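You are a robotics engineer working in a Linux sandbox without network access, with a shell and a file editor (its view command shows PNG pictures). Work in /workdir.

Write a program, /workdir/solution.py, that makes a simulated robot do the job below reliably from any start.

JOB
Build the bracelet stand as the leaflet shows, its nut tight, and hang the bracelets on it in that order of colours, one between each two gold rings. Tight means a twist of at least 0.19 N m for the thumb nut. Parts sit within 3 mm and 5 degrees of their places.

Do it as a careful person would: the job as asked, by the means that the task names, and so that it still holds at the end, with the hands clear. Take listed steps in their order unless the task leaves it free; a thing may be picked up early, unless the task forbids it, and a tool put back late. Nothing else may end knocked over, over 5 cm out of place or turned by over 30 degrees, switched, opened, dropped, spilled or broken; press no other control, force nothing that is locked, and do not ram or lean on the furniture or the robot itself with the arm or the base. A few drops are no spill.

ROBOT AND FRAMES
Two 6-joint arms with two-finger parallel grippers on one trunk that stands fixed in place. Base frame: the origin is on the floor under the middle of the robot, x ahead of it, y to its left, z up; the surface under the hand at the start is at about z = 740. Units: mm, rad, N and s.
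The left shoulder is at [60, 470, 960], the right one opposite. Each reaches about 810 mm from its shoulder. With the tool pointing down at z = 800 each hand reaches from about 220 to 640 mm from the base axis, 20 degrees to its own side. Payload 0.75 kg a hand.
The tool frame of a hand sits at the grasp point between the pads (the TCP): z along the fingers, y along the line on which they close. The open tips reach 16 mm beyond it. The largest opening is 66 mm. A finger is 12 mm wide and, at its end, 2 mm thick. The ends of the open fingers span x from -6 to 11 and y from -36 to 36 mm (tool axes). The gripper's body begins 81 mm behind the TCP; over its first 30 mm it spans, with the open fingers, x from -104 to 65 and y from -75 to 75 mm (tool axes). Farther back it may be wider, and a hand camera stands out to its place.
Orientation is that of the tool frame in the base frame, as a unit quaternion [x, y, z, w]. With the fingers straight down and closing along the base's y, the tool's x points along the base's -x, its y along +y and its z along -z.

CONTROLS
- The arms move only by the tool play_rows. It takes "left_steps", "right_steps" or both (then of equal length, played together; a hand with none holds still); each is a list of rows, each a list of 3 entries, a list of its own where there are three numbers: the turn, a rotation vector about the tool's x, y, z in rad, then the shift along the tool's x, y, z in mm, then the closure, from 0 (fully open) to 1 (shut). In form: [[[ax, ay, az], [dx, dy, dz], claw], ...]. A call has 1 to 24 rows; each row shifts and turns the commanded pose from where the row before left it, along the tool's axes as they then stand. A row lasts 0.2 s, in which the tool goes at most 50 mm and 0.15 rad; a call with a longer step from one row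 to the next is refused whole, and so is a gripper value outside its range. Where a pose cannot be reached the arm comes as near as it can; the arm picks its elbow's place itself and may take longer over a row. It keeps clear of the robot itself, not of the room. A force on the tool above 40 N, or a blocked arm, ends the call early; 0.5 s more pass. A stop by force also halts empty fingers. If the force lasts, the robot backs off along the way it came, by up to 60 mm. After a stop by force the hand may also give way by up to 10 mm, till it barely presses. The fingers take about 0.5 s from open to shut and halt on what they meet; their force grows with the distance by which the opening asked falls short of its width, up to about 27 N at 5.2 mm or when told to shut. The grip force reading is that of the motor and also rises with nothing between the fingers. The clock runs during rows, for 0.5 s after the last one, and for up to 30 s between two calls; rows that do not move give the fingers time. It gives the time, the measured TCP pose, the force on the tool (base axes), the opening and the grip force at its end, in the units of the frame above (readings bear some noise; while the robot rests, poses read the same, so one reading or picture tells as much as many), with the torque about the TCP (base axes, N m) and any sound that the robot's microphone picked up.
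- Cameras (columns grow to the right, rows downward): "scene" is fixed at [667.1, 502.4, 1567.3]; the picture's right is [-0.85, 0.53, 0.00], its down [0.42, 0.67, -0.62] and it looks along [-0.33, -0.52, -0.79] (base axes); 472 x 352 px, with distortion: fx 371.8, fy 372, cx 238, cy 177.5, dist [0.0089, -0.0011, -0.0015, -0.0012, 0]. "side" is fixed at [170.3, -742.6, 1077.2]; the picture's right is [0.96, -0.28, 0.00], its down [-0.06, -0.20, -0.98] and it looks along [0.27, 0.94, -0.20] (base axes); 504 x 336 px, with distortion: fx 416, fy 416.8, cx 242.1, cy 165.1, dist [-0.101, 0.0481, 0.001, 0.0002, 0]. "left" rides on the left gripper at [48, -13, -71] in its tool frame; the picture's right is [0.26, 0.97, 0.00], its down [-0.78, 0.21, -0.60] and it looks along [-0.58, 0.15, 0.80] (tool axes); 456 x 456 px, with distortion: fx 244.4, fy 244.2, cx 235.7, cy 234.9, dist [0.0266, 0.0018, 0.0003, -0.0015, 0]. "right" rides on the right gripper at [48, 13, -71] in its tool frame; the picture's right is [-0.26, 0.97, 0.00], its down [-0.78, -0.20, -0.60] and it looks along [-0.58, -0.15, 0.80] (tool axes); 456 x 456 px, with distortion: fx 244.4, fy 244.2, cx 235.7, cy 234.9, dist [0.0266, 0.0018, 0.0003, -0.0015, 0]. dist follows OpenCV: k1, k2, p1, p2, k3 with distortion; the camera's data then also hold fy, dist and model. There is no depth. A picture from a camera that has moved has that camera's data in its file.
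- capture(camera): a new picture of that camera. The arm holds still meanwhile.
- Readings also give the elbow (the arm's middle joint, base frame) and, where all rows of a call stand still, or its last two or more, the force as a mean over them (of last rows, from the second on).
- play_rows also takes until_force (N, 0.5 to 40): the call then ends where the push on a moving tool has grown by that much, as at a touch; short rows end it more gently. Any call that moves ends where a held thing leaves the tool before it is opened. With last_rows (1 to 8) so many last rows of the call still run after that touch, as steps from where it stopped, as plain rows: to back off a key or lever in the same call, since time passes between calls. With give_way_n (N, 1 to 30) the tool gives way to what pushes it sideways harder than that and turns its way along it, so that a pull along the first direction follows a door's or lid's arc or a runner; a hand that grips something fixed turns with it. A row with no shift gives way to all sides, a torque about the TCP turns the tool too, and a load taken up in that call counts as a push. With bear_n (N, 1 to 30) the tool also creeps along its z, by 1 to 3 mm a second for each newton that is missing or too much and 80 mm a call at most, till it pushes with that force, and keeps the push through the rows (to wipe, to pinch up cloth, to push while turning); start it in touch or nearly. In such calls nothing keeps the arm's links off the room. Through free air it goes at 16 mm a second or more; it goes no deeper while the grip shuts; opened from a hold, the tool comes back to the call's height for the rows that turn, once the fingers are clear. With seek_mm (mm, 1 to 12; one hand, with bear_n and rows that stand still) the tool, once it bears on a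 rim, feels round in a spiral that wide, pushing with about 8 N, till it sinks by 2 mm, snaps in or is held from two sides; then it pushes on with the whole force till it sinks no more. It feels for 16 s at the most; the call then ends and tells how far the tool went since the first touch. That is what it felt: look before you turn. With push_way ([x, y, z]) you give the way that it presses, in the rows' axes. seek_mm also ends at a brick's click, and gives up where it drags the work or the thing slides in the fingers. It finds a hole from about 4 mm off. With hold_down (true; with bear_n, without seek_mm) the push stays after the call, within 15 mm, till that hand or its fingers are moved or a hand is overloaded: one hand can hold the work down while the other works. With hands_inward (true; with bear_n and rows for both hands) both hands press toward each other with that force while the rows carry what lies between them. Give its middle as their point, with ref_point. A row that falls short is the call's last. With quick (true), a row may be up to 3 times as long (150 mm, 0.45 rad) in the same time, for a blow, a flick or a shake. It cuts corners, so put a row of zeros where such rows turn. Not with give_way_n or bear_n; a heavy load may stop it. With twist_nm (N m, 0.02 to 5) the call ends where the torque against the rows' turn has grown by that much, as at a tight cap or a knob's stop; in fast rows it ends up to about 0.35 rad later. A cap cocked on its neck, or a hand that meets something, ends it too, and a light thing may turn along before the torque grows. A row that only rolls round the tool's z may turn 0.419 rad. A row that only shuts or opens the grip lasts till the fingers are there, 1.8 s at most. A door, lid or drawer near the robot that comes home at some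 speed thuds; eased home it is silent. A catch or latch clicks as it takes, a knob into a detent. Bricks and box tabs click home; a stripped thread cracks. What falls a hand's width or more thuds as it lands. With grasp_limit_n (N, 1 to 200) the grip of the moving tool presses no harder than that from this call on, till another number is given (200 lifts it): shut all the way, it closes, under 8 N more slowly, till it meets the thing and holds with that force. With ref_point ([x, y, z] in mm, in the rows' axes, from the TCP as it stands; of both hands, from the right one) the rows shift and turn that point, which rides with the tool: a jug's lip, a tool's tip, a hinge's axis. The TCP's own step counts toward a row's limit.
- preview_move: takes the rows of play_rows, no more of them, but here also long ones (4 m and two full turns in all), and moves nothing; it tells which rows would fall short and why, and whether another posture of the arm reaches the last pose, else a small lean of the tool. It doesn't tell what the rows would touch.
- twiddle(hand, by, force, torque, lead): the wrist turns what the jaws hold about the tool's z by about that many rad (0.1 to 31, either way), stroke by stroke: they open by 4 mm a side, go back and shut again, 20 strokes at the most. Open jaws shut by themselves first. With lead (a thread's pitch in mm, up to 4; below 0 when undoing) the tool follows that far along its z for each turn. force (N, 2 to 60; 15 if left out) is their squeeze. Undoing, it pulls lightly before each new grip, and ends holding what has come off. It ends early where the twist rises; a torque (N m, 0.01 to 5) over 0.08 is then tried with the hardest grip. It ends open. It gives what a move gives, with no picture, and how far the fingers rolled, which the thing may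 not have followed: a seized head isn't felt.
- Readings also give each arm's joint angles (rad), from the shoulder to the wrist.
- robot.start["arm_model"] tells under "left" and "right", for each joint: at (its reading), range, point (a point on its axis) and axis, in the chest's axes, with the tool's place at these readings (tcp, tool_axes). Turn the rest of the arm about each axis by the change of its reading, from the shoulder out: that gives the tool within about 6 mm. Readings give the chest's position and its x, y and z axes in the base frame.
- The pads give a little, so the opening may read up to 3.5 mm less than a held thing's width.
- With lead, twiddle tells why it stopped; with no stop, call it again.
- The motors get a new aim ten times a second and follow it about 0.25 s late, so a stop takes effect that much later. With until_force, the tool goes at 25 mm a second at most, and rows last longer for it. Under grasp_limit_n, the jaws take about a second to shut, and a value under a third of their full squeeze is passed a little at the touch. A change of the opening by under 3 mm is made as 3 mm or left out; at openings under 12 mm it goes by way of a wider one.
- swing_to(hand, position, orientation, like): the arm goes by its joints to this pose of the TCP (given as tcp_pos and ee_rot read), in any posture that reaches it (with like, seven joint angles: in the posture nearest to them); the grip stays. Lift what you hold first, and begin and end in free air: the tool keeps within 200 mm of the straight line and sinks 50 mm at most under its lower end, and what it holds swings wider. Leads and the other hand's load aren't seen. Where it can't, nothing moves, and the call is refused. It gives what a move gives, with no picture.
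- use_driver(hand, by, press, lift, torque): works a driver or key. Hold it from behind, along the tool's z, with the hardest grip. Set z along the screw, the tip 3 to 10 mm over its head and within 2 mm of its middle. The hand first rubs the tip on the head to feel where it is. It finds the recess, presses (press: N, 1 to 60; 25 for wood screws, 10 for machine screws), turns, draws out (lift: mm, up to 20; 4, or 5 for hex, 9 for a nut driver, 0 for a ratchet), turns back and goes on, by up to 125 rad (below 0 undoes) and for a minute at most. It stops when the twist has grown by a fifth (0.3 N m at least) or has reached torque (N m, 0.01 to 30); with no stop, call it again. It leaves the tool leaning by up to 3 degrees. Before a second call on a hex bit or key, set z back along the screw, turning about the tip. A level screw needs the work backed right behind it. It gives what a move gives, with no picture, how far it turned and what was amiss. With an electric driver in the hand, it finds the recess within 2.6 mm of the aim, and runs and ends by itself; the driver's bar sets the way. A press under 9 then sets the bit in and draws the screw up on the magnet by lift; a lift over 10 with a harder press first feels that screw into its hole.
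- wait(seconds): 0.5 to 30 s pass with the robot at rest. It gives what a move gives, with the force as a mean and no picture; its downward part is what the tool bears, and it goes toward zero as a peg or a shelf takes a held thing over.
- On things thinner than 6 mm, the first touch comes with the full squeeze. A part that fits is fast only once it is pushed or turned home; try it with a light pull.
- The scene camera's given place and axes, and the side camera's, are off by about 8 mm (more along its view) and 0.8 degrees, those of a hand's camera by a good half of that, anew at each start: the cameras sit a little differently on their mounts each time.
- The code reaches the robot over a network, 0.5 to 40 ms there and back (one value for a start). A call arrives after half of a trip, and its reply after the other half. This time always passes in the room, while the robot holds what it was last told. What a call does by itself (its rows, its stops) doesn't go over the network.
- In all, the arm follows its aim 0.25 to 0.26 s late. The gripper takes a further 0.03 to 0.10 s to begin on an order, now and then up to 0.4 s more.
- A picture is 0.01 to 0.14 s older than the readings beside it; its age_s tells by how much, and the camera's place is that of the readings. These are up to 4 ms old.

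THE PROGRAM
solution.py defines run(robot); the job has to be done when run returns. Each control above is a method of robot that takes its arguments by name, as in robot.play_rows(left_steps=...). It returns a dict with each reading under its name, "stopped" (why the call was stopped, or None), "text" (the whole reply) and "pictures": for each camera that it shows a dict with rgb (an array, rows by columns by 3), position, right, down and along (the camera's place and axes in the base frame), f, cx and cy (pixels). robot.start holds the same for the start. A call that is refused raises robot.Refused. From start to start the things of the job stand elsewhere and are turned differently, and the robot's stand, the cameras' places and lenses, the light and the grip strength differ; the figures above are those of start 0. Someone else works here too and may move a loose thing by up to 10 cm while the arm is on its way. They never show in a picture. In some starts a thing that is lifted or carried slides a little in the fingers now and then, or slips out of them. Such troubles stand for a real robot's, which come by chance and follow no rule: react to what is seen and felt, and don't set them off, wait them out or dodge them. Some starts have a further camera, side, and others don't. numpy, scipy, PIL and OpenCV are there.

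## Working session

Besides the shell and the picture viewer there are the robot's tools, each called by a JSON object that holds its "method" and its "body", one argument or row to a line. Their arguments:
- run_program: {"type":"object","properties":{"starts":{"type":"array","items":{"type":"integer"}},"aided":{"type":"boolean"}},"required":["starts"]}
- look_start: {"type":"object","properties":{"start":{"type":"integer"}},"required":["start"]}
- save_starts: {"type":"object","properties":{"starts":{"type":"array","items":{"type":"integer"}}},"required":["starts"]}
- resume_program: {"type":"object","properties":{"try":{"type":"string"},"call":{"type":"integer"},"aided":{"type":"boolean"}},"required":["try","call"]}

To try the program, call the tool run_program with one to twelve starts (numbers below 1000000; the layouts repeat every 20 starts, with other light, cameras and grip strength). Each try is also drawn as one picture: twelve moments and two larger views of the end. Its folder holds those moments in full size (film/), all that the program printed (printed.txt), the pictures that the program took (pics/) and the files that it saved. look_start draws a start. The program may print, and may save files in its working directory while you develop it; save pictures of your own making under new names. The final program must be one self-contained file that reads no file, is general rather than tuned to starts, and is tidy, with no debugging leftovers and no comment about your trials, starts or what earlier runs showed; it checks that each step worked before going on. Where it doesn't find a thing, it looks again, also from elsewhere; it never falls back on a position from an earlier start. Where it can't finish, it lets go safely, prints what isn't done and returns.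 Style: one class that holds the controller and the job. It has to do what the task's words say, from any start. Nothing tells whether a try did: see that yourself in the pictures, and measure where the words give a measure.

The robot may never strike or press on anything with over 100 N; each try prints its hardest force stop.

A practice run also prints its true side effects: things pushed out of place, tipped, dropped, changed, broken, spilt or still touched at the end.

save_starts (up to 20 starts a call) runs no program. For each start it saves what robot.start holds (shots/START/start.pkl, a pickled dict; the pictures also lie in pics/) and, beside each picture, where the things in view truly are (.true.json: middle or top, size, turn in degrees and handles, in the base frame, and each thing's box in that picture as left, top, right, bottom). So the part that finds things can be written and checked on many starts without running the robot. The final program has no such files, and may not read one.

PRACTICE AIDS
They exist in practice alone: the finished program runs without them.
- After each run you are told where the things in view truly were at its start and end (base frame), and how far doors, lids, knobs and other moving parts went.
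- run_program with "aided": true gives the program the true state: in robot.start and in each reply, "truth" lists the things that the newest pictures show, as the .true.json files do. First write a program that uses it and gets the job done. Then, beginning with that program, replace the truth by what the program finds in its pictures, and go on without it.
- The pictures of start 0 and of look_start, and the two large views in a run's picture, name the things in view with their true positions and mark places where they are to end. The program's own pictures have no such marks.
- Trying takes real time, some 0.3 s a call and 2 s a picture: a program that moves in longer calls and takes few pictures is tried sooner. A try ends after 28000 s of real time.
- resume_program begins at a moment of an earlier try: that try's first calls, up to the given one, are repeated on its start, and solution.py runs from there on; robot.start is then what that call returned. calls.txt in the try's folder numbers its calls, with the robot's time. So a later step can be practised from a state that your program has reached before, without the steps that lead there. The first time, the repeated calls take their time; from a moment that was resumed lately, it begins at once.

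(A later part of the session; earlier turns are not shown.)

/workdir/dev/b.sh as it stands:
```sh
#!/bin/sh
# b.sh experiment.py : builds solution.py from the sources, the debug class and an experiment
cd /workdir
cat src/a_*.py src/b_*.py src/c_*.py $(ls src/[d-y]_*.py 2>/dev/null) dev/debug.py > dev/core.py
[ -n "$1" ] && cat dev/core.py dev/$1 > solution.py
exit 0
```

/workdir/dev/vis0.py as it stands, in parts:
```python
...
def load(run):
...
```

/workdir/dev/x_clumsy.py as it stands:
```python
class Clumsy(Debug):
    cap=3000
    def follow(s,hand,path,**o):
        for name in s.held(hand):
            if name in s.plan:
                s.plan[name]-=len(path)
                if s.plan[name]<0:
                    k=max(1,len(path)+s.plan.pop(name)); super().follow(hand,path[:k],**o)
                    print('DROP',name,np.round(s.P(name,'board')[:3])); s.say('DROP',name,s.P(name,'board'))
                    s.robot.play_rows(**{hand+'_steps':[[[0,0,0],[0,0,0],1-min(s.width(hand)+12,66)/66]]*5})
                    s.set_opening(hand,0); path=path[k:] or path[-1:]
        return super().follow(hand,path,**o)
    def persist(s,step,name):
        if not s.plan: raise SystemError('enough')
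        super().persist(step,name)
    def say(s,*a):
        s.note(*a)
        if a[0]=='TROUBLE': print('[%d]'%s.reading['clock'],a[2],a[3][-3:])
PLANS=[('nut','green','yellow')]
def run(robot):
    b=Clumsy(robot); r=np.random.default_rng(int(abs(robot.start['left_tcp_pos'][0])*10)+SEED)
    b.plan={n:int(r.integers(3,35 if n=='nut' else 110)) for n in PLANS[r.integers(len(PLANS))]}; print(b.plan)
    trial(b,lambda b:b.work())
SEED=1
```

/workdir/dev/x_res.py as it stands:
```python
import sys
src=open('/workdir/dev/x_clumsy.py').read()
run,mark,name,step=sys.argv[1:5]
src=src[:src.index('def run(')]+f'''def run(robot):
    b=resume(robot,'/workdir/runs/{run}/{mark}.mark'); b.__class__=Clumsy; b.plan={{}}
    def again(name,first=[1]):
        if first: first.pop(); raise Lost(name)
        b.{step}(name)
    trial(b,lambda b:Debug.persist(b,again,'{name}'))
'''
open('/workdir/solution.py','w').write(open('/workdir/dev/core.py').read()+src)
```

```bash
cd /workdir; ls runs/046_start2 | grep -v '^[op][0-9]'; sh dev/b.sh; python dev/x_res.py 046_start2 trouble_green1 green hang; grep -n MARK runs/046_start2/log.txt; tail -12 solution.py
```

```text
bar.mark
board.mark
calls.txt
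film.png
log.txt
moves.pkl
nut.mark
post.mark
printed.txt
sleeve.mark
solution.py
start.pkl
trouble_green1.mark
trouble_nut1.mark
20:[  36.8] MARK board call 14
66:[ 104.2] MARK post call 58
146:[ 278.9] MARK sleeve call 140
195:[ 349.7] MARK bar call 187
214:[ 399.7] MARK trouble_nut1 call 207
428:[1036.4] MARK nut call 486
444:[1074.7] MARK trouble_green1 call 503
        if not s.plan: raise SystemError('enough')
        super().persist(step,name)
    def say(s,*a):
        s.note(*a)
        if a[0]=='TROUBLE': print('[%d]'%s.reading['clock'],a[2],a[3][-3:])
PLANS=[('nut','green','yellow')]
def run(robot):
    b=resume(robot,'/workdir/runs/046_start2/trouble_green1.mark'); b.__class__=Clumsy; b.plan={}
    def again(name,first=[1]):
        if first: first.pop(); raise Lost(name)
        b.hang(name)
    trial(b,lambda b:Debug.persist(b,again,'green'))
```

{"method": "resume_program", "body": {
  "try": "046_start2",
  "call": 503
}}

```text
start 2: the program ran to its end; ended at 1276 s after 87 calls; force stops 0; side effects: none; picture: runs/047_start2/film.png
truly, at the start (base frame, mm): square post middle [538.0, -175.0, 846.0], turned -90.0 degrees; square sleeve middle [390.0, 336.0, 756.0], turned -38.0 degrees; velvet bar middle [330.0, 35.0, 780.0], turned -90.0 degrees; bead bracelet middle [427.0, 230.0, 792.0], turned -173.0 degrees; bead bracelet middle [427.0, -210.0, 792.0], turned -173.0 degrees; bead bracelet middle [427.0, -110.0, 792.0], turned -173.0 degrees; bead bracelet middle [427.0, 280.0, 792.0], turned -173.0 degrees; bead bracelet middle [427.0, 180.0, 792.0], turned -173.0 degrees; bead bracelet middle [427.0, -160.0, 792.0], turned -173.0 degrees; thumb nut middle [550.0, 249.0, 760.0], turned 124.0 degrees; bracelet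 board middle [435.0, 35.0, 761.0], turned -90.0 degrees; marble foot middle [495.0, 35.0, 765.0], turned -90.0 degrees; bracelet stand leaflet middle [721.0, -33.0, 873.0], turned -82.0 degrees
truly, at the end (base frame, mm): square post middle [495.0, 35.0, 850.0], turned -90.0 degrees; square sleeve middle [495.0, 35.0, 786.0], turned 179.0 degrees; velvet bar middle [495.0, 35.0, 913.0], turned -90.0 degrees; bead bracelet middle [427.0, 231.0, 792.0], turned -90.0 degrees; bead bracelet middle [427.0, -209.0, 792.0], turned -90.0 degrees; bead bracelet middle [427.0, -109.0, 792.0], turned -90.0 degrees; bead bracelet middle [495.0, -5.0, 905.0], turned -2.0 degrees; bead bracelet middle [427.0, 181.0, 792.0], turned -90.0 degrees; bead bracelet middle [427.0, -159.0, 792.0], turned -90.0 degrees; thumb nut middle [495.0, 35.0, 941.0], turned -168.0 degrees; bracelet board middle [435.0, 35.0, 761.0], turned -90.0 degrees; marble foot middle [495.0, 35.0, 765.0], turned -90.0 degrees; bracelet stand leaflet middle [721.0, -33.0, 873.0], turned -82.0 degrees
resumed at 503 1074.7 1074.7
[1074] the green is not where it should be ['again:2256']
cpu 39.279514844
```

```bash
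cd /workdir; python dev/x_res.py 046_start15 trouble_green2 green hang; grep -v '  move\|  pic' runs/047_start2/log.txt | cut -c1-220
```

```text
[1074.7] TROUBLE green the green is not where it should be ['again:2256']
[1074.7] MARK trouble_green1 call 503
[1108.4] FOUND green [-87.88, 25.2, 9.92, -40.78, -94.17, 107.59] [(6.76, [0.49, 0.51, 0.7], [-87.0, 25.0, 12.0], [-0.7, -0.7, 0.1]), (1.4, [0.21, 0.31], [60.0, -55.0, 154.0], [0.0, -0.0, 1.0])]
[1141.2] FOUND green [-86.82, 24.86, 9.15, -89.04, -30.37, 40.91] [(8.84, [0.64, 0.66, 0.8], [-87.0, 25.0, 9.0], [-0.7, 0.7, -0.0]), (8.83, [0.64, 0.67, 0.79], [-88.0, 25.0, 10.0], [-0.7, 0.7, -0.0])]
[1141.2] PICK green right -19.2 [ 0.   3.9 -9.2] [-86.82, 24.86, 9.15, -89.04, -30.37, 40.91]
[1168.3] TURN green right -inf width 8.7
[1186.9] OVER green -4.5 28 [-0.  -8.1 -5.9]
[1216.0] TURN green left -inf width 8.5
[1220.4] OVER green 13.4 1 [ 0.   8.8 -4.8]
[1245.8] TURN green right 11.9 width 8.5
[1276.2] HUNG green True [-0.8 -0.3 -0.7] [-0.9, -0.3] -0.99 
```

{"method": "resume_program", "body": {
  "try": "046_start15",
  "call": 532
}}

```text
start 15: the program ran to its end; ended at 1276 s after 87 calls; force stops 0; side effects: none; picture: runs/048_start15/film.png
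truly, at the start (base frame, mm): square post middle [538.0, -175.0, 846.0], turned -90.0 degrees; square sleeve middle [573.0, 333.0, 755.0], turned -19.0 degrees; velvet bar middle [330.0, 35.0, 780.0], turned -90.0 degrees; bead bracelet middle [427.0, 230.0, 792.0], turned -173.0 degrees; bead bracelet middle [427.0, -210.0, 792.0], turned -173.0 degrees; bead bracelet middle [427.0, -110.0, 792.0], turned -173.0 degrees; bead bracelet middle [427.0, 280.0, 792.0], turned -173.0 degrees; bead bracelet middle [427.0, 180.0, 792.0], turned -173.0 degrees; bead bracelet middle [427.0, -160.0, 792.0], turned -173.0 degrees; thumb nut middle [535.0, 260.0, 760.0], turned 90.0 degrees; bracelet board middle [435.0, 35.0, 761.0], turned -90.0 degrees; marble foot middle [495.0, 35.0, 765.0], turned -90.0 degrees; bracelet stand leaflet middle [732.0, 100.0, 873.0], turned -88.0 degrees
truly, at the end (base frame, mm): square post middle [495.0, 35.0, 850.0], turned -92.0 degrees; square sleeve middle [494.0, 35.0, 786.0], turned -92.0 degrees; velvet bar middle [494.0, 35.0, 913.0], turned -92.0 degrees; bead bracelet middle [427.0, 231.0, 792.0], turned -90.0 degrees; bead bracelet middle [427.0, -209.0, 792.0], turned -90.0 degrees; bead bracelet middle [427.0, -109.0, 792.0], turned -90.0 degrees; bead bracelet middle [493.0, -3.0, 905.0], turned 177.0 degrees; bead bracelet middle [427.0, 181.0, 792.0], turned -90.0 degrees; bead bracelet middle [427.0, -159.0, 792.0], turned -90.0 degrees; thumb nut middle [495.0, 35.0, 941.0], turned 132.0 degrees; bracelet board middle [435.0, 35.0, 761.0], turned -90.0 degrees; marble foot middle [494.0, 35.0, 765.0], turned -91.0 degrees; bracelet stand leaflet middle [732.0, 100.0, 873.0], turned -88.0 degrees
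resumed at 532 1074.1 1074.1
[1074] the green is not where it should be ['again:2256']
cpu 40.875847369
```

```bash
cd /workdir; rm -rf runs/047*/pics runs/048*/pics runs/04[78]*/p[0-9]*.pkl; ls shots/0 shots/0/pics; ls pics | head; python - <<'E'
import pickle,json,glob
import numpy as np,cv2
exec(open('dev/core.py').read())
ims=[]
for s in range(20):
    st=pickle.load(open(f'shots/{s}/start.pkl','rb'))
    T=[]
    for f in glob.glob(f'shots/{s}/**/*.true.json',recursive=True):
        d=json.load(open(f)); T+=d if isinstance(d,list) else d.get('things',d)
    L=[o for o in T if 'stand leaflet' in o['name']]
    print(s,[(o['centre'],o['yaw']) for o in L][:1],list(st['pictures']))
E
```

```text
shots/0:
pics
start.pkl

shots/0/pics:
000_left.json
000_left.png
000_left.true.json
000_right.json
000_right.png
000_right.true.json
000_scene.json
000_scene.png
000_scene.true.json
000_side.json
000_side.png
000_side.true.json
0 [([714.0, -20.0, 873.0], -85.0)] ['scene', 'right', 'left', 'side']
1 [] ['scene', 'right', 'left', 'side']
2 [([721.0, -33.0, 873.0], -82.0)] ['scene', 'right', 'left', 'side']
3 [([712.0, -48.0, 873.0], -84.0)] ['scene', 'right', 'left', 'side']
4 [([733.0, 8.0, 873.0], -101.0)] ['scene', 'right', 'left', 'side']
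5 [] ['scene', 'right', 'left', 'side']
6 [([719.0, 97.0, 873.0], -90.0)] ['scene', 'right', 'left', 'side']
7 [([774.0, 140.0, 873.0], -91.0)] ['scene', 'right', 'left', 'side']
8 [([731.0, 43.0, 873.0], -95.0)] ['scene', 'right', 'left', 'side']
9 [([771.0, 33.0, 873.0], -93.0)] ['scene', 'right', 'left', 'side']
10 [([732.0, 46.0, 873.0], -99.0)] ['scene', 'right', 'left', 'side']
11 [([732.0, 117.0, 873.0], -84.0)] ['scene', 'right', 'left', 'side']
12 [([731.0, 85.0, 873.0], -98.0)] ['scene', 'right', 'left', 'side']
13 [] ['scene', 'right', 'left', 'side']
14 [] ['scene', 'right', 'left', 'side']
15 [([732.0, 100.0, 873.0], -88.0)] ['scene', 'right', 'left', 'side']
16 [] ['scene', 'right', 'left', 'side']
17 [] ['scene', 'right', 'left', 'side']
18 [([723.0, 102.0, 873.0], -98.0)] ['scene', 'right', 'left', 'side']
19 [([728.0, -47.0, 873.0], -84.0)] ['scene', 'right', 'left', 'side']
```

```bash
cd /workdir; ls v | head -80; python - <<'E'
import pickle,json,glob
import numpy as np,cv2
exec(open('dev/core.py').read())
ims=[]
for s in range(20):
    st=pickle.load(open(f'shots/{s}/start.pkl','rb'))
    im=st['pictures']['side']['rgb'][60:260,300:504]
    ims.append(cv2.resize(im,(306,300),interpolation=cv2.INTER_CUBIC))
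cv2.imwrite('v/a.png',np.vstack([np.hstack(ims[k:k+5]) for k in range(0,20,5)])[...,::-1])
E
```

```text
a.png
b.png
c0.txt
c1.txt
d1.txt
d2.txt
dryA0.txt
dryA1.txt
dryB0.txt
dryB1.txt
h1.txt
h2.txt
log.txt
m_left0.png
m_left1.png
m_right0.png
m_right1.png
m_scene0.png
m_scene1.png
m_side0.png
m_side1.png
t16_0.pkl
t16_1.pkl
z1.txt
z2.txt
```

View /workdir/v/a.png

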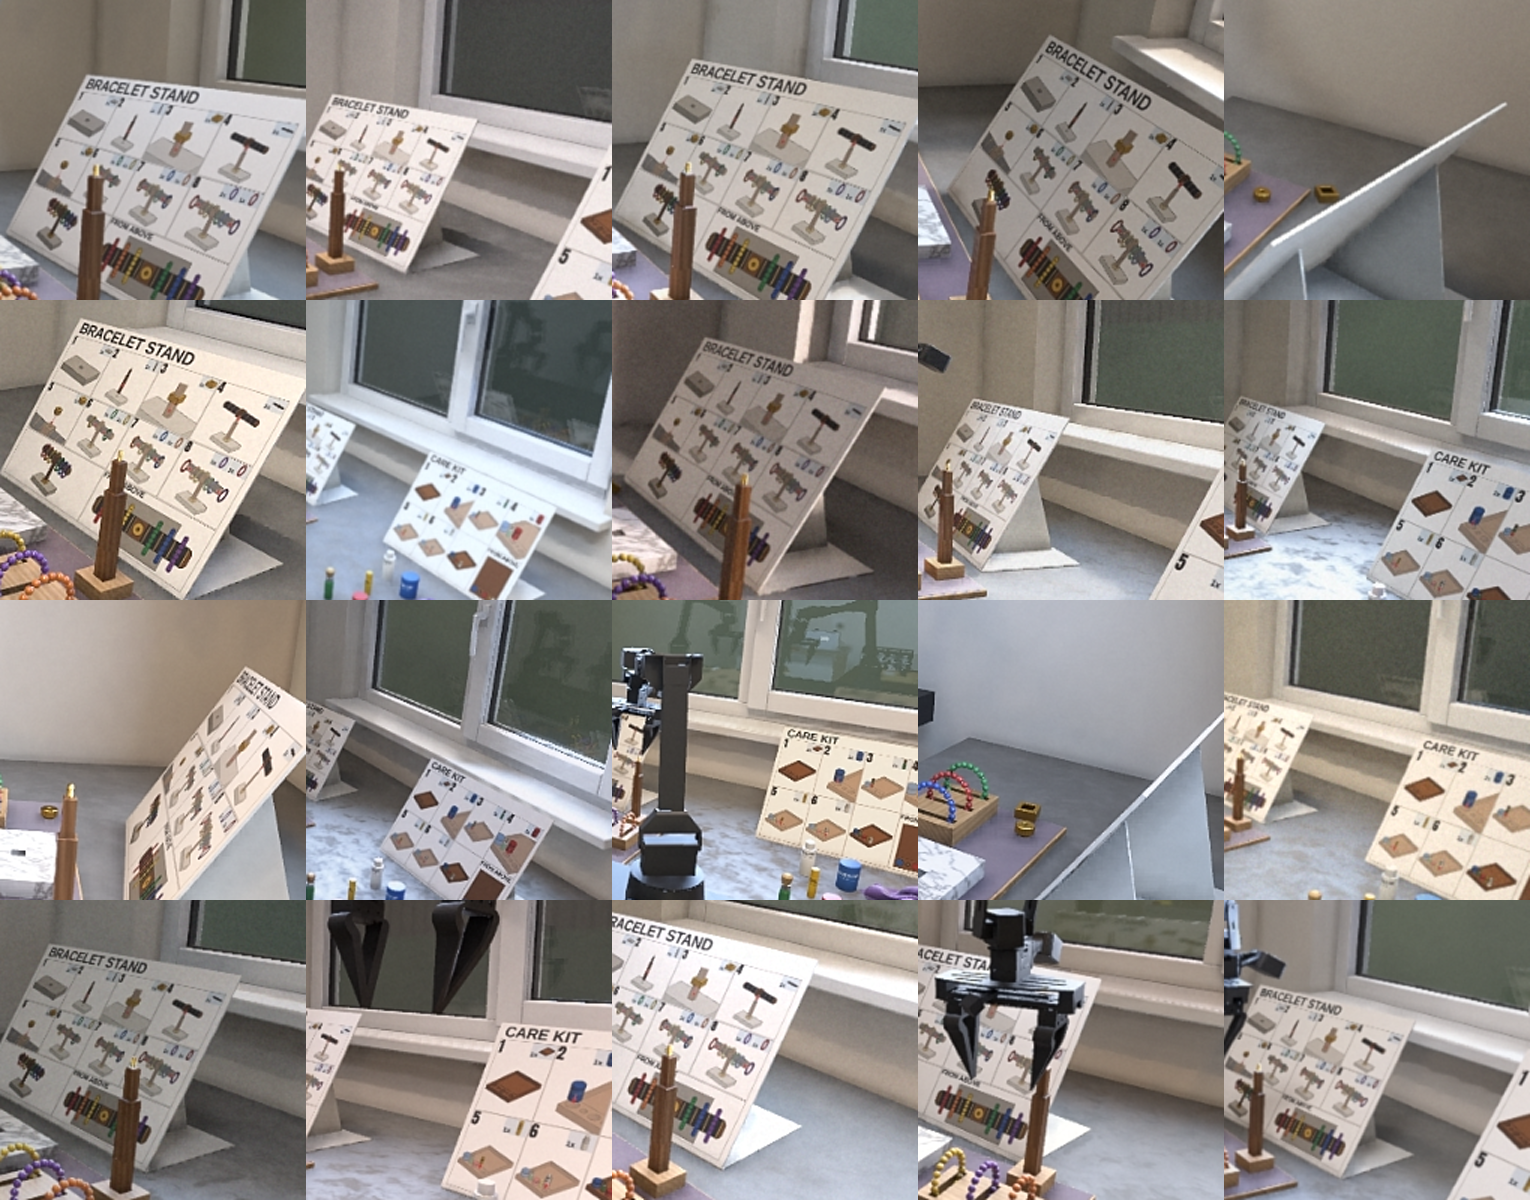

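```bash
cd /workdir; for r in runs/039* runs/041*; do echo "$r: $(grep -c HUNG $r/log.txt) hung; after check: $(sed -n '/CHECK/,$p' $r/log.txt | grep 'HUNG\|ASKEW' | cut -c10-70 | tr '\n' ';')"; grep CHECK $r/log.txt | cut -c1-330; done; awk 'length>100' src/*.py | wc -l; awk 'length>110' src/*.py | wc -l; python -m pyflakes --version; python -m black --version; python -m pycodestyle --version
```

```text
runs/039_start40: 6 hung; after check: 
[1421.2] CHECK [-0.31, 0.13, 134.9, -0.02, -0.24, 0.71] [([0.8, 0.2, -0.7], [-0.7, -0.1]), ([-0.2, 0.6, -0.4], [0.9, 0.6]), ([-0.3, 0.5, -0.6], [-0.2, 0.2]), ([-0.2, 0.4, -0.7], [0.7, 0.0]), ([-0.1, -0.1, -0.6], [-0.2, -0.1]), ([1.9, -0.2, -0.7], [0.6, 0.0])]
runs/039_start41: 0 hung; after check: 
runs/039_start42: 6 hung; after check: 
[1370.8] CHECK [0.02, -0.14, 134.94, -0.03, -0.1, 0.88] [([-0.3, 0.1, -0.5], [-0.1, 0.0]), ([0.0, -0.6, -0.3], [0.8, 0.2]), ([-0.8, 0.5, -0.7], [-0.3, 0.3]), ([-0.3, 0.2, -0.2], [0.9, 0.0]), ([0.1, -0.9, -0.6], [-1.4, -0.0]), ([-0.2, 1.0, -0.2], [0.5, 0.1])]
runs/039_start43: 6 hung; after check: 
[1405.2] CHECK [-0.52, 0.18, 135.0, 0.15, -0.19, -0.67] [([0.6, -0.9, -0.3], [-0.5, 0.4]), ([0.4, -1.0, -0.5], [-0.8, -0.0]), ([0.8, 0.2, -0.5], [-0.2, -0.1]), ([0.1, 0.6, -0.4], [1.9, 0.4]), ([-0.6, -1.1, -0.2], [-1.3, -0.2]), ([0.2, 0.9, -0.8], [-0.1, -0.8])]
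runs/039_start44: 6 hung; after check: 
[1353.3] CHECK [-0.46, 0.11, 135.07, -0.06, -0.23, 0.81] [([-0.4, -0.3, -0.3], [-1.0, -0.2]), ([0.0, 0.9, -0.3], [1.1, 0.6]), ([-0.2, 0.7, -0.4], [-0.5, -0.6]), ([-0.1, -0.2, -0.3], [1.1, 0.1]), ([-0.3, -1.0, -0.3], [-1.0, -0.6]), ([0.1, 0.5, -0.4], [0.9, -0.6])]
runs/039_start45: 6 hung; after check: 
[1349.9] CHECK [-0.27, -0.07, 135.21, -0.0, -0.17, -1.03] [([-0.3, 0.1, -0.3], [-0.0, -0.3]), ([-0.2, 0.7, -0.2], [1.3, 0.1]), ([-0.3, -1.0, -0.5], [-0.4, -0.3]), ([-0.2, -1.1, -0.1], [0.3, -0.3]), ([-0.5, -1.2, -0.7], [-1.1, -0.6]), ([-1.0, -0.1, -0.2], [0.6, -1.2])]
runs/039_start46: 0 hung; after check: 
runs/039_start47: 6 hung; after check: 
[1300.0] CHECK [-0.29, 0.41, 134.88, -0.06, -0.17, -1.26] [([-0.2, 0.9, -0.5], [-0.4, 0.1]), ([0.9, -1.8, -0.5], [-0.7, -0.1]), ([-0.2, 0.7, -0.3], [-0.2, 0.0]), ([0.0, 0.1, -0.4], [0.5, 0.1]), ([-0.2, -1.2, -0.4], [-0.8, -0.0]), ([0.2, -0.6, -0.5], [0.4, 0.3])]
runs/039_start48: 0 hung; after check: 
runs/039_start49: 6 hung; after check: 
[1493.9] CHECK [0.2, 0.22, 135.01, 0.04, 0.01, 1.07] [([0.9, 0.2, -0.6], [-1.0, -0.6]), ([0.4, 1.2, -0.4], [0.1, 0.6]), ([-0.6, 0.2, -0.5], [-0.1, 0.2]), ([-0.2, -1.0, -0.5], [1.0, 0.6]), ([-0.7, -1.0, -0.7], [-1.6, -0.1]), ([1.4, -1.1, -0.5], [-0.0, 0.5])]
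runs/039_start50: 6 hung; after check: 
[1422.0] CHECK [-0.17, 0.42, 135.14, 0.01, -0.13, 0.26] [([-0.4, 0.4, -0.2], [-0.3, 0.6]), ([-0.0, 0.6, -0.5], [0.5, 0.5]), ([-0.7, -0.6, -0.3], [-0.8, 0.4]), ([0.0, 0.6, -0.6], [0.6, -0.1]), ([-0.0, 0.9, -0.2], [-0.6, 0.3]), ([0.3, -0.5, -0.7], [-0.4, -0.2])]
runs/039_start51: 6 hung; after check: 
[1268.0] CHECK [-0.73, 0.1, 135.08, 0.03, -0.38, -0.93] [([-0.3, -0.8, -0.4], [-1.0, -0.1]), ([0.1, -0.5, -0.4], [0.6, -0.2]), ([-0.6, 0.7, -0.7], [-0.4, -0.2]), ([-0.1, 0.3, -0.7], [0.5, 0.3]), ([-0.1, -2.6, -0.5], [-2.0, -0.7]), ([-0.6, -0.2, -0.4], [0.4, -0.9])]
runs/041_start41: 7 hung; after check: 
[1472.4] CHECK [-0.64, 0.4, 135.1, -0.15, -0.13, -1.19] [([0.6, -0.1, -0.5], [-0.2, 0.2]), ([0.0, 1.3, -0.3], [1.5, 0.5]), ([0.3, 0.5, -0.6], [-0.2, 0.0]), ([-0.5, -0.3, -0.4], [1.6, 0.5]), ([0.0, -0.1, -0.8], [-1.4, -0.6]), ([-0.2, 0.5, -0.2], [0.7, 0.1])]
runs/041_start46: 0 hung; after check: 
runs/041_start48: 6 hung; after check: 
[1309.4] CHECK [-0.42, 0.42, 134.97, -0.02, -0.16, -0.1] [([0.3, -0.2, -0.5], [-0.3, 0.1]), ([-0.3, -1.5, -0.4], [-0.4, 0.2]), ([-0.8, 0.5, -0.6], [-1.0, -0.2]), ([-0.2, 0.5, -0.2], [1.3, 0.3]), ([-0.3, -0.8, -0.2], [-0.8, -0.3]), ([-0.2, -1.7, -0.2], [1.0, -0.1])]
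runs/041_start50: 6 hung; after check: 
[1373.9] CHECK [-0.42, 0.51, 135.17, -0.08, -0.22, -1.3] [([0.3, 0.1, -0.5], [-0.4, 0.0]), ([-0.3, 0.8, -0.4], [1.1, 0.7]), ([-1.0, 0.7, -0.7], [-0.6, 0.3]), ([-0.2, -1.0, -0.2], [0.4, 0.4]), ([-0.7, -0.4, -0.8], [-1.8, -0.1]), ([-0.0, 1.9, -0.4], [1.0, -0.1])]
91
24
python3.13: No module named pyflakes
python3.13: No module named black
python3.13: No module named pycodestyle
```

```bash
cd /workdir; awk 'length>100 && !/self\.say\(|self\.dbg/ {print FILENAME":"FNR": "$0}' src/*.py | sed 's/src\///'
```

```text
a_geometry.py:275:     """How a small square part may lie near a place, each way with its covariance: flat on the board,
a_geometry.py:289:                 doubt = spread((1.5, 5, 0.7), (3, 3, 7)) if tilt else spread((3, 5, 0.3), (0.3, 0.3, 7))
a_geometry.py:325:                  box_edges(*shaft) + box_edges(*tenon, bottom=False) + outline(circle(2.8, 2, STUD_TOP, 6)),
a_geometry.py:332:                  [edge for radius, z, count in rims for edge in outline(circle(radius, 2, z, count))],
a_geometry.py:389:     + [hold(18, opening, 3 + (z - 62) / 10 + abs(pitch - 68) / 6 + (40 - opening) / 4, 3, (0, 0, z), 0, pitch)
a_geometry.py:392:                for pitch in (52, 60, 44, 72, 84, 25, 0) for opening, z in ((52, 1), (42, 1), (40, 4))]
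a_geometry.py:399:             for opening, z in ((44, 3), (36, 3), (33, 5.5)) for pitch in (48, 56, 38, 70, 84, 29, 20, 0)]
a_geometry.py:414:            'sleeve': heights(STUD_TOP + 30, STUD_TOP + 10, STUD_TOP - 15, SHAFT_TOP + 8, 110, 70, 40,
a_geometry.py:454: TRUNK = shape([corners((-300, 170), 640, (700, 836)), corners((-200, 40), 60, (836, 1700))], spacing=900)
b_pictures.py:117:         picture['strength'] = [np.pad(a - cv2.blur(a, (11, 11)), ((1, 1), (1, 1), (0, 0))) * 1.6 ** k
b_pictures.py:146:         tried = np.vstack([best, np.repeat(best, 20, axis=0) + random.normal(size=(800, 6)) * jitter])
b_pictures.py:203:                            share=agrees.sum() / counts.sum(), count=agrees.sum(), points=counts.sum())
b_pictures.py:268:         middles = np.c_[places, random.uniform(TABLE, highest(places)) - (axes[:, 2] @ hull.T).min(1)]
c_core.py:15: SURVEYS = (((-10, 200), (-10, -200), (120, 200), (120, -200), (-140, 190), (-140, -190), (130, 0), (-100, -1)),
c_core.py:16:            ((60, 300), (60, -300), (-80, 310), (-80, -310), (60, 90), (60, -90), (170, 110), (170, -110),
c_core.py:56:             self.add(hand + ' zero', np.zeros(6), np.diag(np.array([1.5, 1.5, 1.5, 3, 2.5, 2.5]) * DEG) ** 2)
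c_core.py:57:             self.add(hand + ' sag', np.zeros(6), np.diag(np.array([.01, .2, .3, 1, 1, 1]) * DEG) ** 2)
c_core.py:61:         self.add('scene camera', camera_pose(robot.start['pictures']['scene']), spread((8, 8, 14), 0.8))
c_core.py:79:         return [part.copy() for part in (self.value, self.parent, self.slot, self.shapes, self.covariance)]
c_core.py:82:         self.value, self.parent, self.slot, self.shapes, self.covariance = (part.copy() for part in memory)
c_core.py:149:         self.value[name] = value * kept if rest is None else rest @ motion(between(rest, value) * kept)
c_core.py:162:             self.value[name] = value + change[slot] if value.ndim == 1 else value @ motion(change[slot])
c_core.py:183:             placed += [(thing, at, 0.7 if own else 2.) for thing, at in self.arm(hand)[:2 if own else 4]]
c_core.py:191:             points, tangents, line = contour(picture, self.shapes[name], inverse(at)[:3, 3], spacing)
c_core.py:202:         points, tangents, line = self.visible_contour(picture, name, prior, self.screen(name, camera))
c_core.py:211:             start = rough_fits(picture, prior, covariance, points[some], tangents[some], self.random)
c_core.py:267:         fits = [fine_fit(picture, rough_fits(picture, prior, covariance, points, tangents, self.random),
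c_core.py:276:         return dict(self.robot.capture(camera=camera)['pictures'][camera], camera=camera + ' camera')
c_core.py:279:         """The covariance of a part's having moved by about shift, in the ways that are open to it."""
c_core.py:286:         """Takes a picture and tracks the board, what stands of the stand, and the parts named, which
c_core.py:364:         way = np.zeros(6) if aimed is None else np.clip((steady + aimed - q) / (back - steady), -1, 1)
c_core.py:380:             self.learn_lag(hand, self.lag_terms(hand, q, way), error, abs(way) == 1, norm(q - start))
c_core.py:406:             path += [reaching(hand, start @ motion(between(start, goal) * (k + 1) / parts)) for k in range(parts)]
c_core.py:438:         """How far each finger, the palm and the forearm keep from the solids, at the joint angles q."""
c_core.py:439:         return np.array([gap(apply(at, thing.points), solids) for thing, at in self.arm(hand, q, opening)])
c_core.py:454:         """The shortest way in joint space from the first posture to the second, by way of others, on
c_core.py:455:         which the function room stays above the margin. Near its ends it may be as tight as they are."""
c_core.py:516:         screen = [(thing, self.where(name), -1.) for name, thing in self.shapes.items() if name not in but]
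c_core.py:532:             if not hidden(eye, target, gather(screen + fingers)).any() and self.room(hand, q, solids) > 18:
d_find.py:30:         """Looks for the board or the foot near a pose: with the scene camera, then with the hands'."""
d_find.py:31:         doubt = spread((35, 35, 1), (0.05, 0.05, 3)) if name == 'board' else spread((20, 20, 0.2), (0.1, 0.1, 10))
d_find.py:33:         for camera, yaws in product(('scene',) + HANDS, ([0], [0, -10, 10], [-20, 20, -30, 30, -50, 50])):
d_find.py:34:             guesses = [(near @ pose((x, y, 0)) @ spun(yaw), doubt) for x, y, yaw in product(steps, steps, yaws)]
d_find.py:44:         places = apply(self.where('board'), np.stack([x, y, np.interp(board_edge(x, y), (0, 25), (13, 1))], -1))
d_find.py:46:         gold = pick(goldness(picture).astype(np.float32), project(picture, seen)) * in_view(picture, seen)
d_find.py:59:         guesses = [guess for x, y in self.gold_spots(picture, name) for guess in resting_poses(x, y, half, yaws)]
d_find.py:68:         """Looks down on a place on the board with the nearer hand. Tells whether that can be done."""
d_find.py:113:             return kept + [mate @ at @ spun(yaw) for at in COURSES[name][2:] for yaw in range(-30, 46, 15)]
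d_find.py:120:         """How well the colours in a picture suit a missing part at a pose on the board, from 0 to 1."""
d_find.py:122:         points = apply(self.where('board') @ at, thing.beads if name in BAYS else thing.points * 0.9)
d_find.py:124:         seen = seen[in_view(picture, seen) & ~hidden(camera[:3, 3], points, self.screen(name, picture['camera']))]
d_find.py:125:         return pick(likeness(picture, name), project(picture, seen)[None]).mean() if len(seen) else 0
d_find.py:130:         solids = gather([(thing, self.relative(other, 'board')[0], 0) for other, thing in self.shapes.items()])
d_find.py:134:         return name in ('post', 'bar') or any(self.colouring(picture, name, at) > 0.3 for picture in pictures)
d_find.py:146:         guesses = [(at, spread(2, 160 / SHAPES[name].size)) for at in poses + self.usual_places(name)]
d_find.py:199:         clear = in_view(self.picture, seen) & ~hidden(camera[:3, 3], beads, self.screen(None, self.picture['camera']))
d_find.py:202:         return np.median(pick(self.picture['rgb'], project(self.picture, seen[None, clear]))[0], axis=0)
e_hands.py:17:         return worst + 2 * min(worst - 5, 0) - abs(slant - 55) / 15 - abs(postures[0] - NEUTRAL)[3:].sum() / 3
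e_hands.py:45:                     merit = self.merit(hand, [tool, tool @ pose((0, 0, -26)), tool @ pose((0, 0, -55)),
e_hands.py:54:         return {hand: [self.best_turn(hand, name, way.tool, way.width)[0] for way in HOLDS[name]] for hand in hands}
e_hands.py:67:         """The number of the next pose on a part's course, once it is on its mate. Before that, 0."""
e_hands.py:100:             if self.merit(hand, [ready(), ready(26)], way.opening, self.obstacles(hand, but=(name,))) < -25:
e_hands.py:123:         self.move(hand, next((goal for goal in goals if joint_angles(hand, goal) is not None), goals[-1]), step=8)
e_hands.py:133:             options.append((*self.best_taking(name, self.where(name), prospects, lift, leans=leans), lift))
e_hands.py:150:             tool = pose((self.site[0, 3] - 65, 45 * side, 1040), tool_axes(-yaw * side, pitch, roll * side))
e_hands.py:153:                 offers.append((self.best_taking(name, tool @ self.value[name], prospects, 0, [q])[0], tool))
e_hands.py:185:             if self.merit(hand, [tool, raised(tool, 30), tool @ pose((0, 0, -45))], self.width(hand) + 20, solids) > 2:
e_hands.py:196:             self.move(hand, self.tool_for(name, self.where('board') @ raised(best[1], height)), step=4, free=height > 0)
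e_hands.py:205:         Gives that hand, and a function that tells the tool's pose for a pose on the part's course."""
e_hands.py:212:                 merit, turned = 1, min(SYMMETRIES[name], key=lambda spin: norm(between(spin, now)[3:]))
e_hands.py:214:                 merit, turned = self.best_turn(hand, name, inverse(self.value[name]), self.width(hand))
f_job.py:5:         """Feels a held part into its mate with light, circling touches. At the mouth the two just meet."""
f_job.py:19:             spiral = [above(2.5 - 0.4 * k, aside + 0.12 * k * turn(0, 0, 0.9 * k)[0, :2]) for k in range(17)]
f_job.py:104:         self.trace(hand, [tool(pose((0, 0, 32.5)) @ spun(-70 * share)) for share in self.eased(9)], free=False)
f_job.py:125:                 if self.merit(hand, [self.nut_tool(yaw + 5, pitch), self.nut_tool(yaw, pitch)], 44, solids) < 3:
f_job.py:134:         tools = [self.nut_tool(first + (last - first) * share, pitch) for share in (0.5, 0, 0.25, 0.75, 1)]
f_job.py:140:             self.move(hand, self.nut_tool((first + last) / 2, pitch) @ pose((0, 0, -distance)), step=6)
f_job.py:148:         self.trace(hand, [self.nut_tool(*now + way * share) for share in self.eased(norm(way) / step)], **options)
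f_job.py:178:         """Runs the nut down in long strokes, then turns it slowly till it has twice withstood the twist
f_job.py:179:         that is asked for. The joints' friction comes on top of the limit, so it may be lowered a little
f_job.py:192:                 reached = self.stroke(hand, min(middle + 30, first), max(middle - 30, last), pitch, limit)
f_job.py:256:             self.view(hand, apply(self.where('bar'), corners(10, 110, 30)), -45 * SIDE[hand], 25, 260, but=self.shapes)
f_job.py:331:                  *[(self.mount, name, f'mounting the {name}') for name in ('post', 'sleeve', 'bar')],
```

```bash
cd /workdir; for r in runs/03[0-9]* runs/04[0-6]*; do [ -f $r/log.txt ] && grep -q ' stroke ' $r/log.txt && echo "$r: $(grep ' stroke ' $r/log.txt | awk '{for(i=1;i<=NF;i++) if($i=="stroke") printf "%s%s ", ($(i+1)=="True"?"T":"."), ($(i+2)>0?$(i+2):"")}')"; done; grep -h "torque grew" runs/04*/log.txt | cut -c1-200 | head -8
```

```text
runs/030_start3: . . . . . . . . .0.01, . .0.06, . . . . .0.14, . . . . .0.05, . 
runs/034_start1: . .0.02, . .0.12, . . . . . . . .0.11, .0.04, . .0.01, . .0.08, . . .0.06, . .0.09, . 
runs/034_start3: .0.0, .0.0, .0.0, .0.0, .0.0, .0.0, .0.0, .0.0, .0.0, .0.0, .0.0, .0.0, .0.0, .0.0, .0.0, .0.0, .0.0, .0.0, .0.0, .0.0, .0.0, .0.0, .0.0, .0.0, .0.0, .0.0, .0.0, .0.0, .0.0, .0.0, .0.0, .0.0, .0.0, .0.0, .0.0, .0.0, .0.0, .0.0, .0.0, .0.0, .0.0, .0.0, .0.0, .0.0, .0.0, .0.0, .0.0, .0.0, .0.0, .0.0, .0.0, .0.0, .0.0, .0.0, .0.0, .0.0, .0.0, .0.0, .0.0, .0.0, .0.0, .0.0, .0.0, .0.0, .0.0, .0.0, .0.0, .0.0, .0.0, .0.0, .0.0, .0.0, .0.0, .0.0, .0.0, .0.0, .0.0, .0.0, .0.0, .0.0, .0.0, .0.0, .0.0, .0.0, .0.0, .0.0, .0.0, .0.0, .0.0, .0.0, .0.0, .0.0, .0.0, .0.0, .0.0, .0.0, .0.0, .0.0, .0.0, .0.0, .0.0, .0.0, .0.0, .0.0, .0.0, .0.0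, .0.0, .0.0, .0.0, .0.0, .0.0, .0.0, .0.0, .0.0, .0.0, .0.0, .0.0, .0.0, .0.0, .0.0, .0.0, .0.0, .0.0, .0.0, .0.0, .0.0, .0.0, .0.0, .0.0, .0.0, .0.0, .0.0, .0.0, .0.0, .0.0, .0.0, .0.0, .0.0, .0.0, .0.0, .0.0, .0.0, .0.0, .0.0, .0.0, .0.0, .0.0, .0.0, .0.0, .0.0, 
runs/038_start22: . . . . . . . . . . . . . . . . . . . .1 .2 .2 .2 .3 .4 
runs/038_start23: . . . . . . . . . . . . . . . . . . . .1 .2 .3 .4 .5 
runs/038_start25: . . . . . . . . . . . . . . . . . . . . . . . .1 .1 .1 .2 .3 .4 .5 
runs/038_start26: . . . . . . . . . . . . . . . . . . . . . .1 .2 .3 .4 .5 
runs/038_start28: . . . . . . . . . . . . . . . . . . . .1 .2 .3 .4 .5 
runs/038_start31: . . . . . . . . . . . . . . . . . . . . . . . . .1 .2 
runs/038_start33: . . . . . . . . . . . . . . . . . . . .1 .2 .3 .4 .5 
runs/038_start36: . . . . . . . . . . . . . . . . . . . .1 .2 .3 .4 .5 
runs/039_start40: . . . . . . . . . . . . . . . . . . .1 .2 .3 .4 .5 .6 T7 .8 T9 
runs/039_start42: . . . . . . . . . . . . . . . . . . .1 .2 .3 T4 .5 T6 
runs/039_start43: . . . . . . . . . . . . . . . . . . .1 .2 .3 .4 T5 T6 
runs/039_start44: . . . . . . . . . . . . . . . . . . .1 .2 T3 .4 .5 T6 
runs/039_start45: . . . . . . . . . . . . . . . . . . . . . .1 .2 .3 .4 .5 T6 T7 
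runs/039_start47: . . . . . . . . . . . . . . . . . . .1 T2 T3 
runs/039_start49: . . . . . . . . . . . . . . . . . . .1 .2 .3 .4 .5 .6 .7 .8 .9 T10 T11 
runs/039_start50: . . . . . . . . . . . . . . . . . . . .1 .2 T3 .4 T5 
runs/039_start51: . . . . . . . . . . . . . . . . . .1 .2 .3 T4 T5 
runs/041_start41: . . . . . . . . . . . . . . . . . . . . .1 .2 .3 T4 T5 
runs/041_start48: . . . . . . . . . . . . . . . . . . .1 .2 T3 .4 .5 T6 
runs/041_start50: . . . . . . . . . . . . . . . . . .1 .2 .3 T4 .5 .6 T7 
runs/046_start1: . . . . . . . . . . . . . . . . . . . . .1 .2 .3 .4 T5 .6 T7 
runs/046_start12: . . . . . . . . . . . . . . . . . .1 .2 .3 T4 T5 
runs/046_start15: . . . . . . . . . . . . . . . . . .1 .2 .3 .4 .5 T6 .7 .8 T9 
runs/046_start2: . . . . . . . . . . . . . . . . . . T1 .2 T3 
runs/046_start7: . . . . . . . . . . . . . . . . . .1 .2 .3 T4 .5 T6 
[ 910.9]   TEXT stopped in row 20 (left hand): the torque grew by the amount asked; the commanded pose is now the measured one
[ 925.0]   TEXT stopped in row 4 (left hand): the torque grew by the amount asked; the commanded pose is now the measured one
[ 770.3]   TEXT stopped in row 16 (left hand): the torque grew by the amount asked; the commanded pose is now the measured one
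[ 812.9]   TEXT stopped in row 23 (left hand): the torque grew by the amount asked; the commanded pose is now the measured one
[ 811.9]   TEXT stopped in row 7 (left hand): the torque grew by the amount asked; the commanded pose is now the measured one
[ 853.5]   TEXT stopped in row 10 (left hand): the torque grew by the amount asked; the commanded pose is now the measured one
[ 969.6]   TEXT stopped in row 8 (left hand): the torque grew by the amount asked; the commanded pose is now the measured one
[ 997.7]   TEXT stopped in row 9 (left hand): the torque grew by the amount asked; the commanded pose is now the measured one
```

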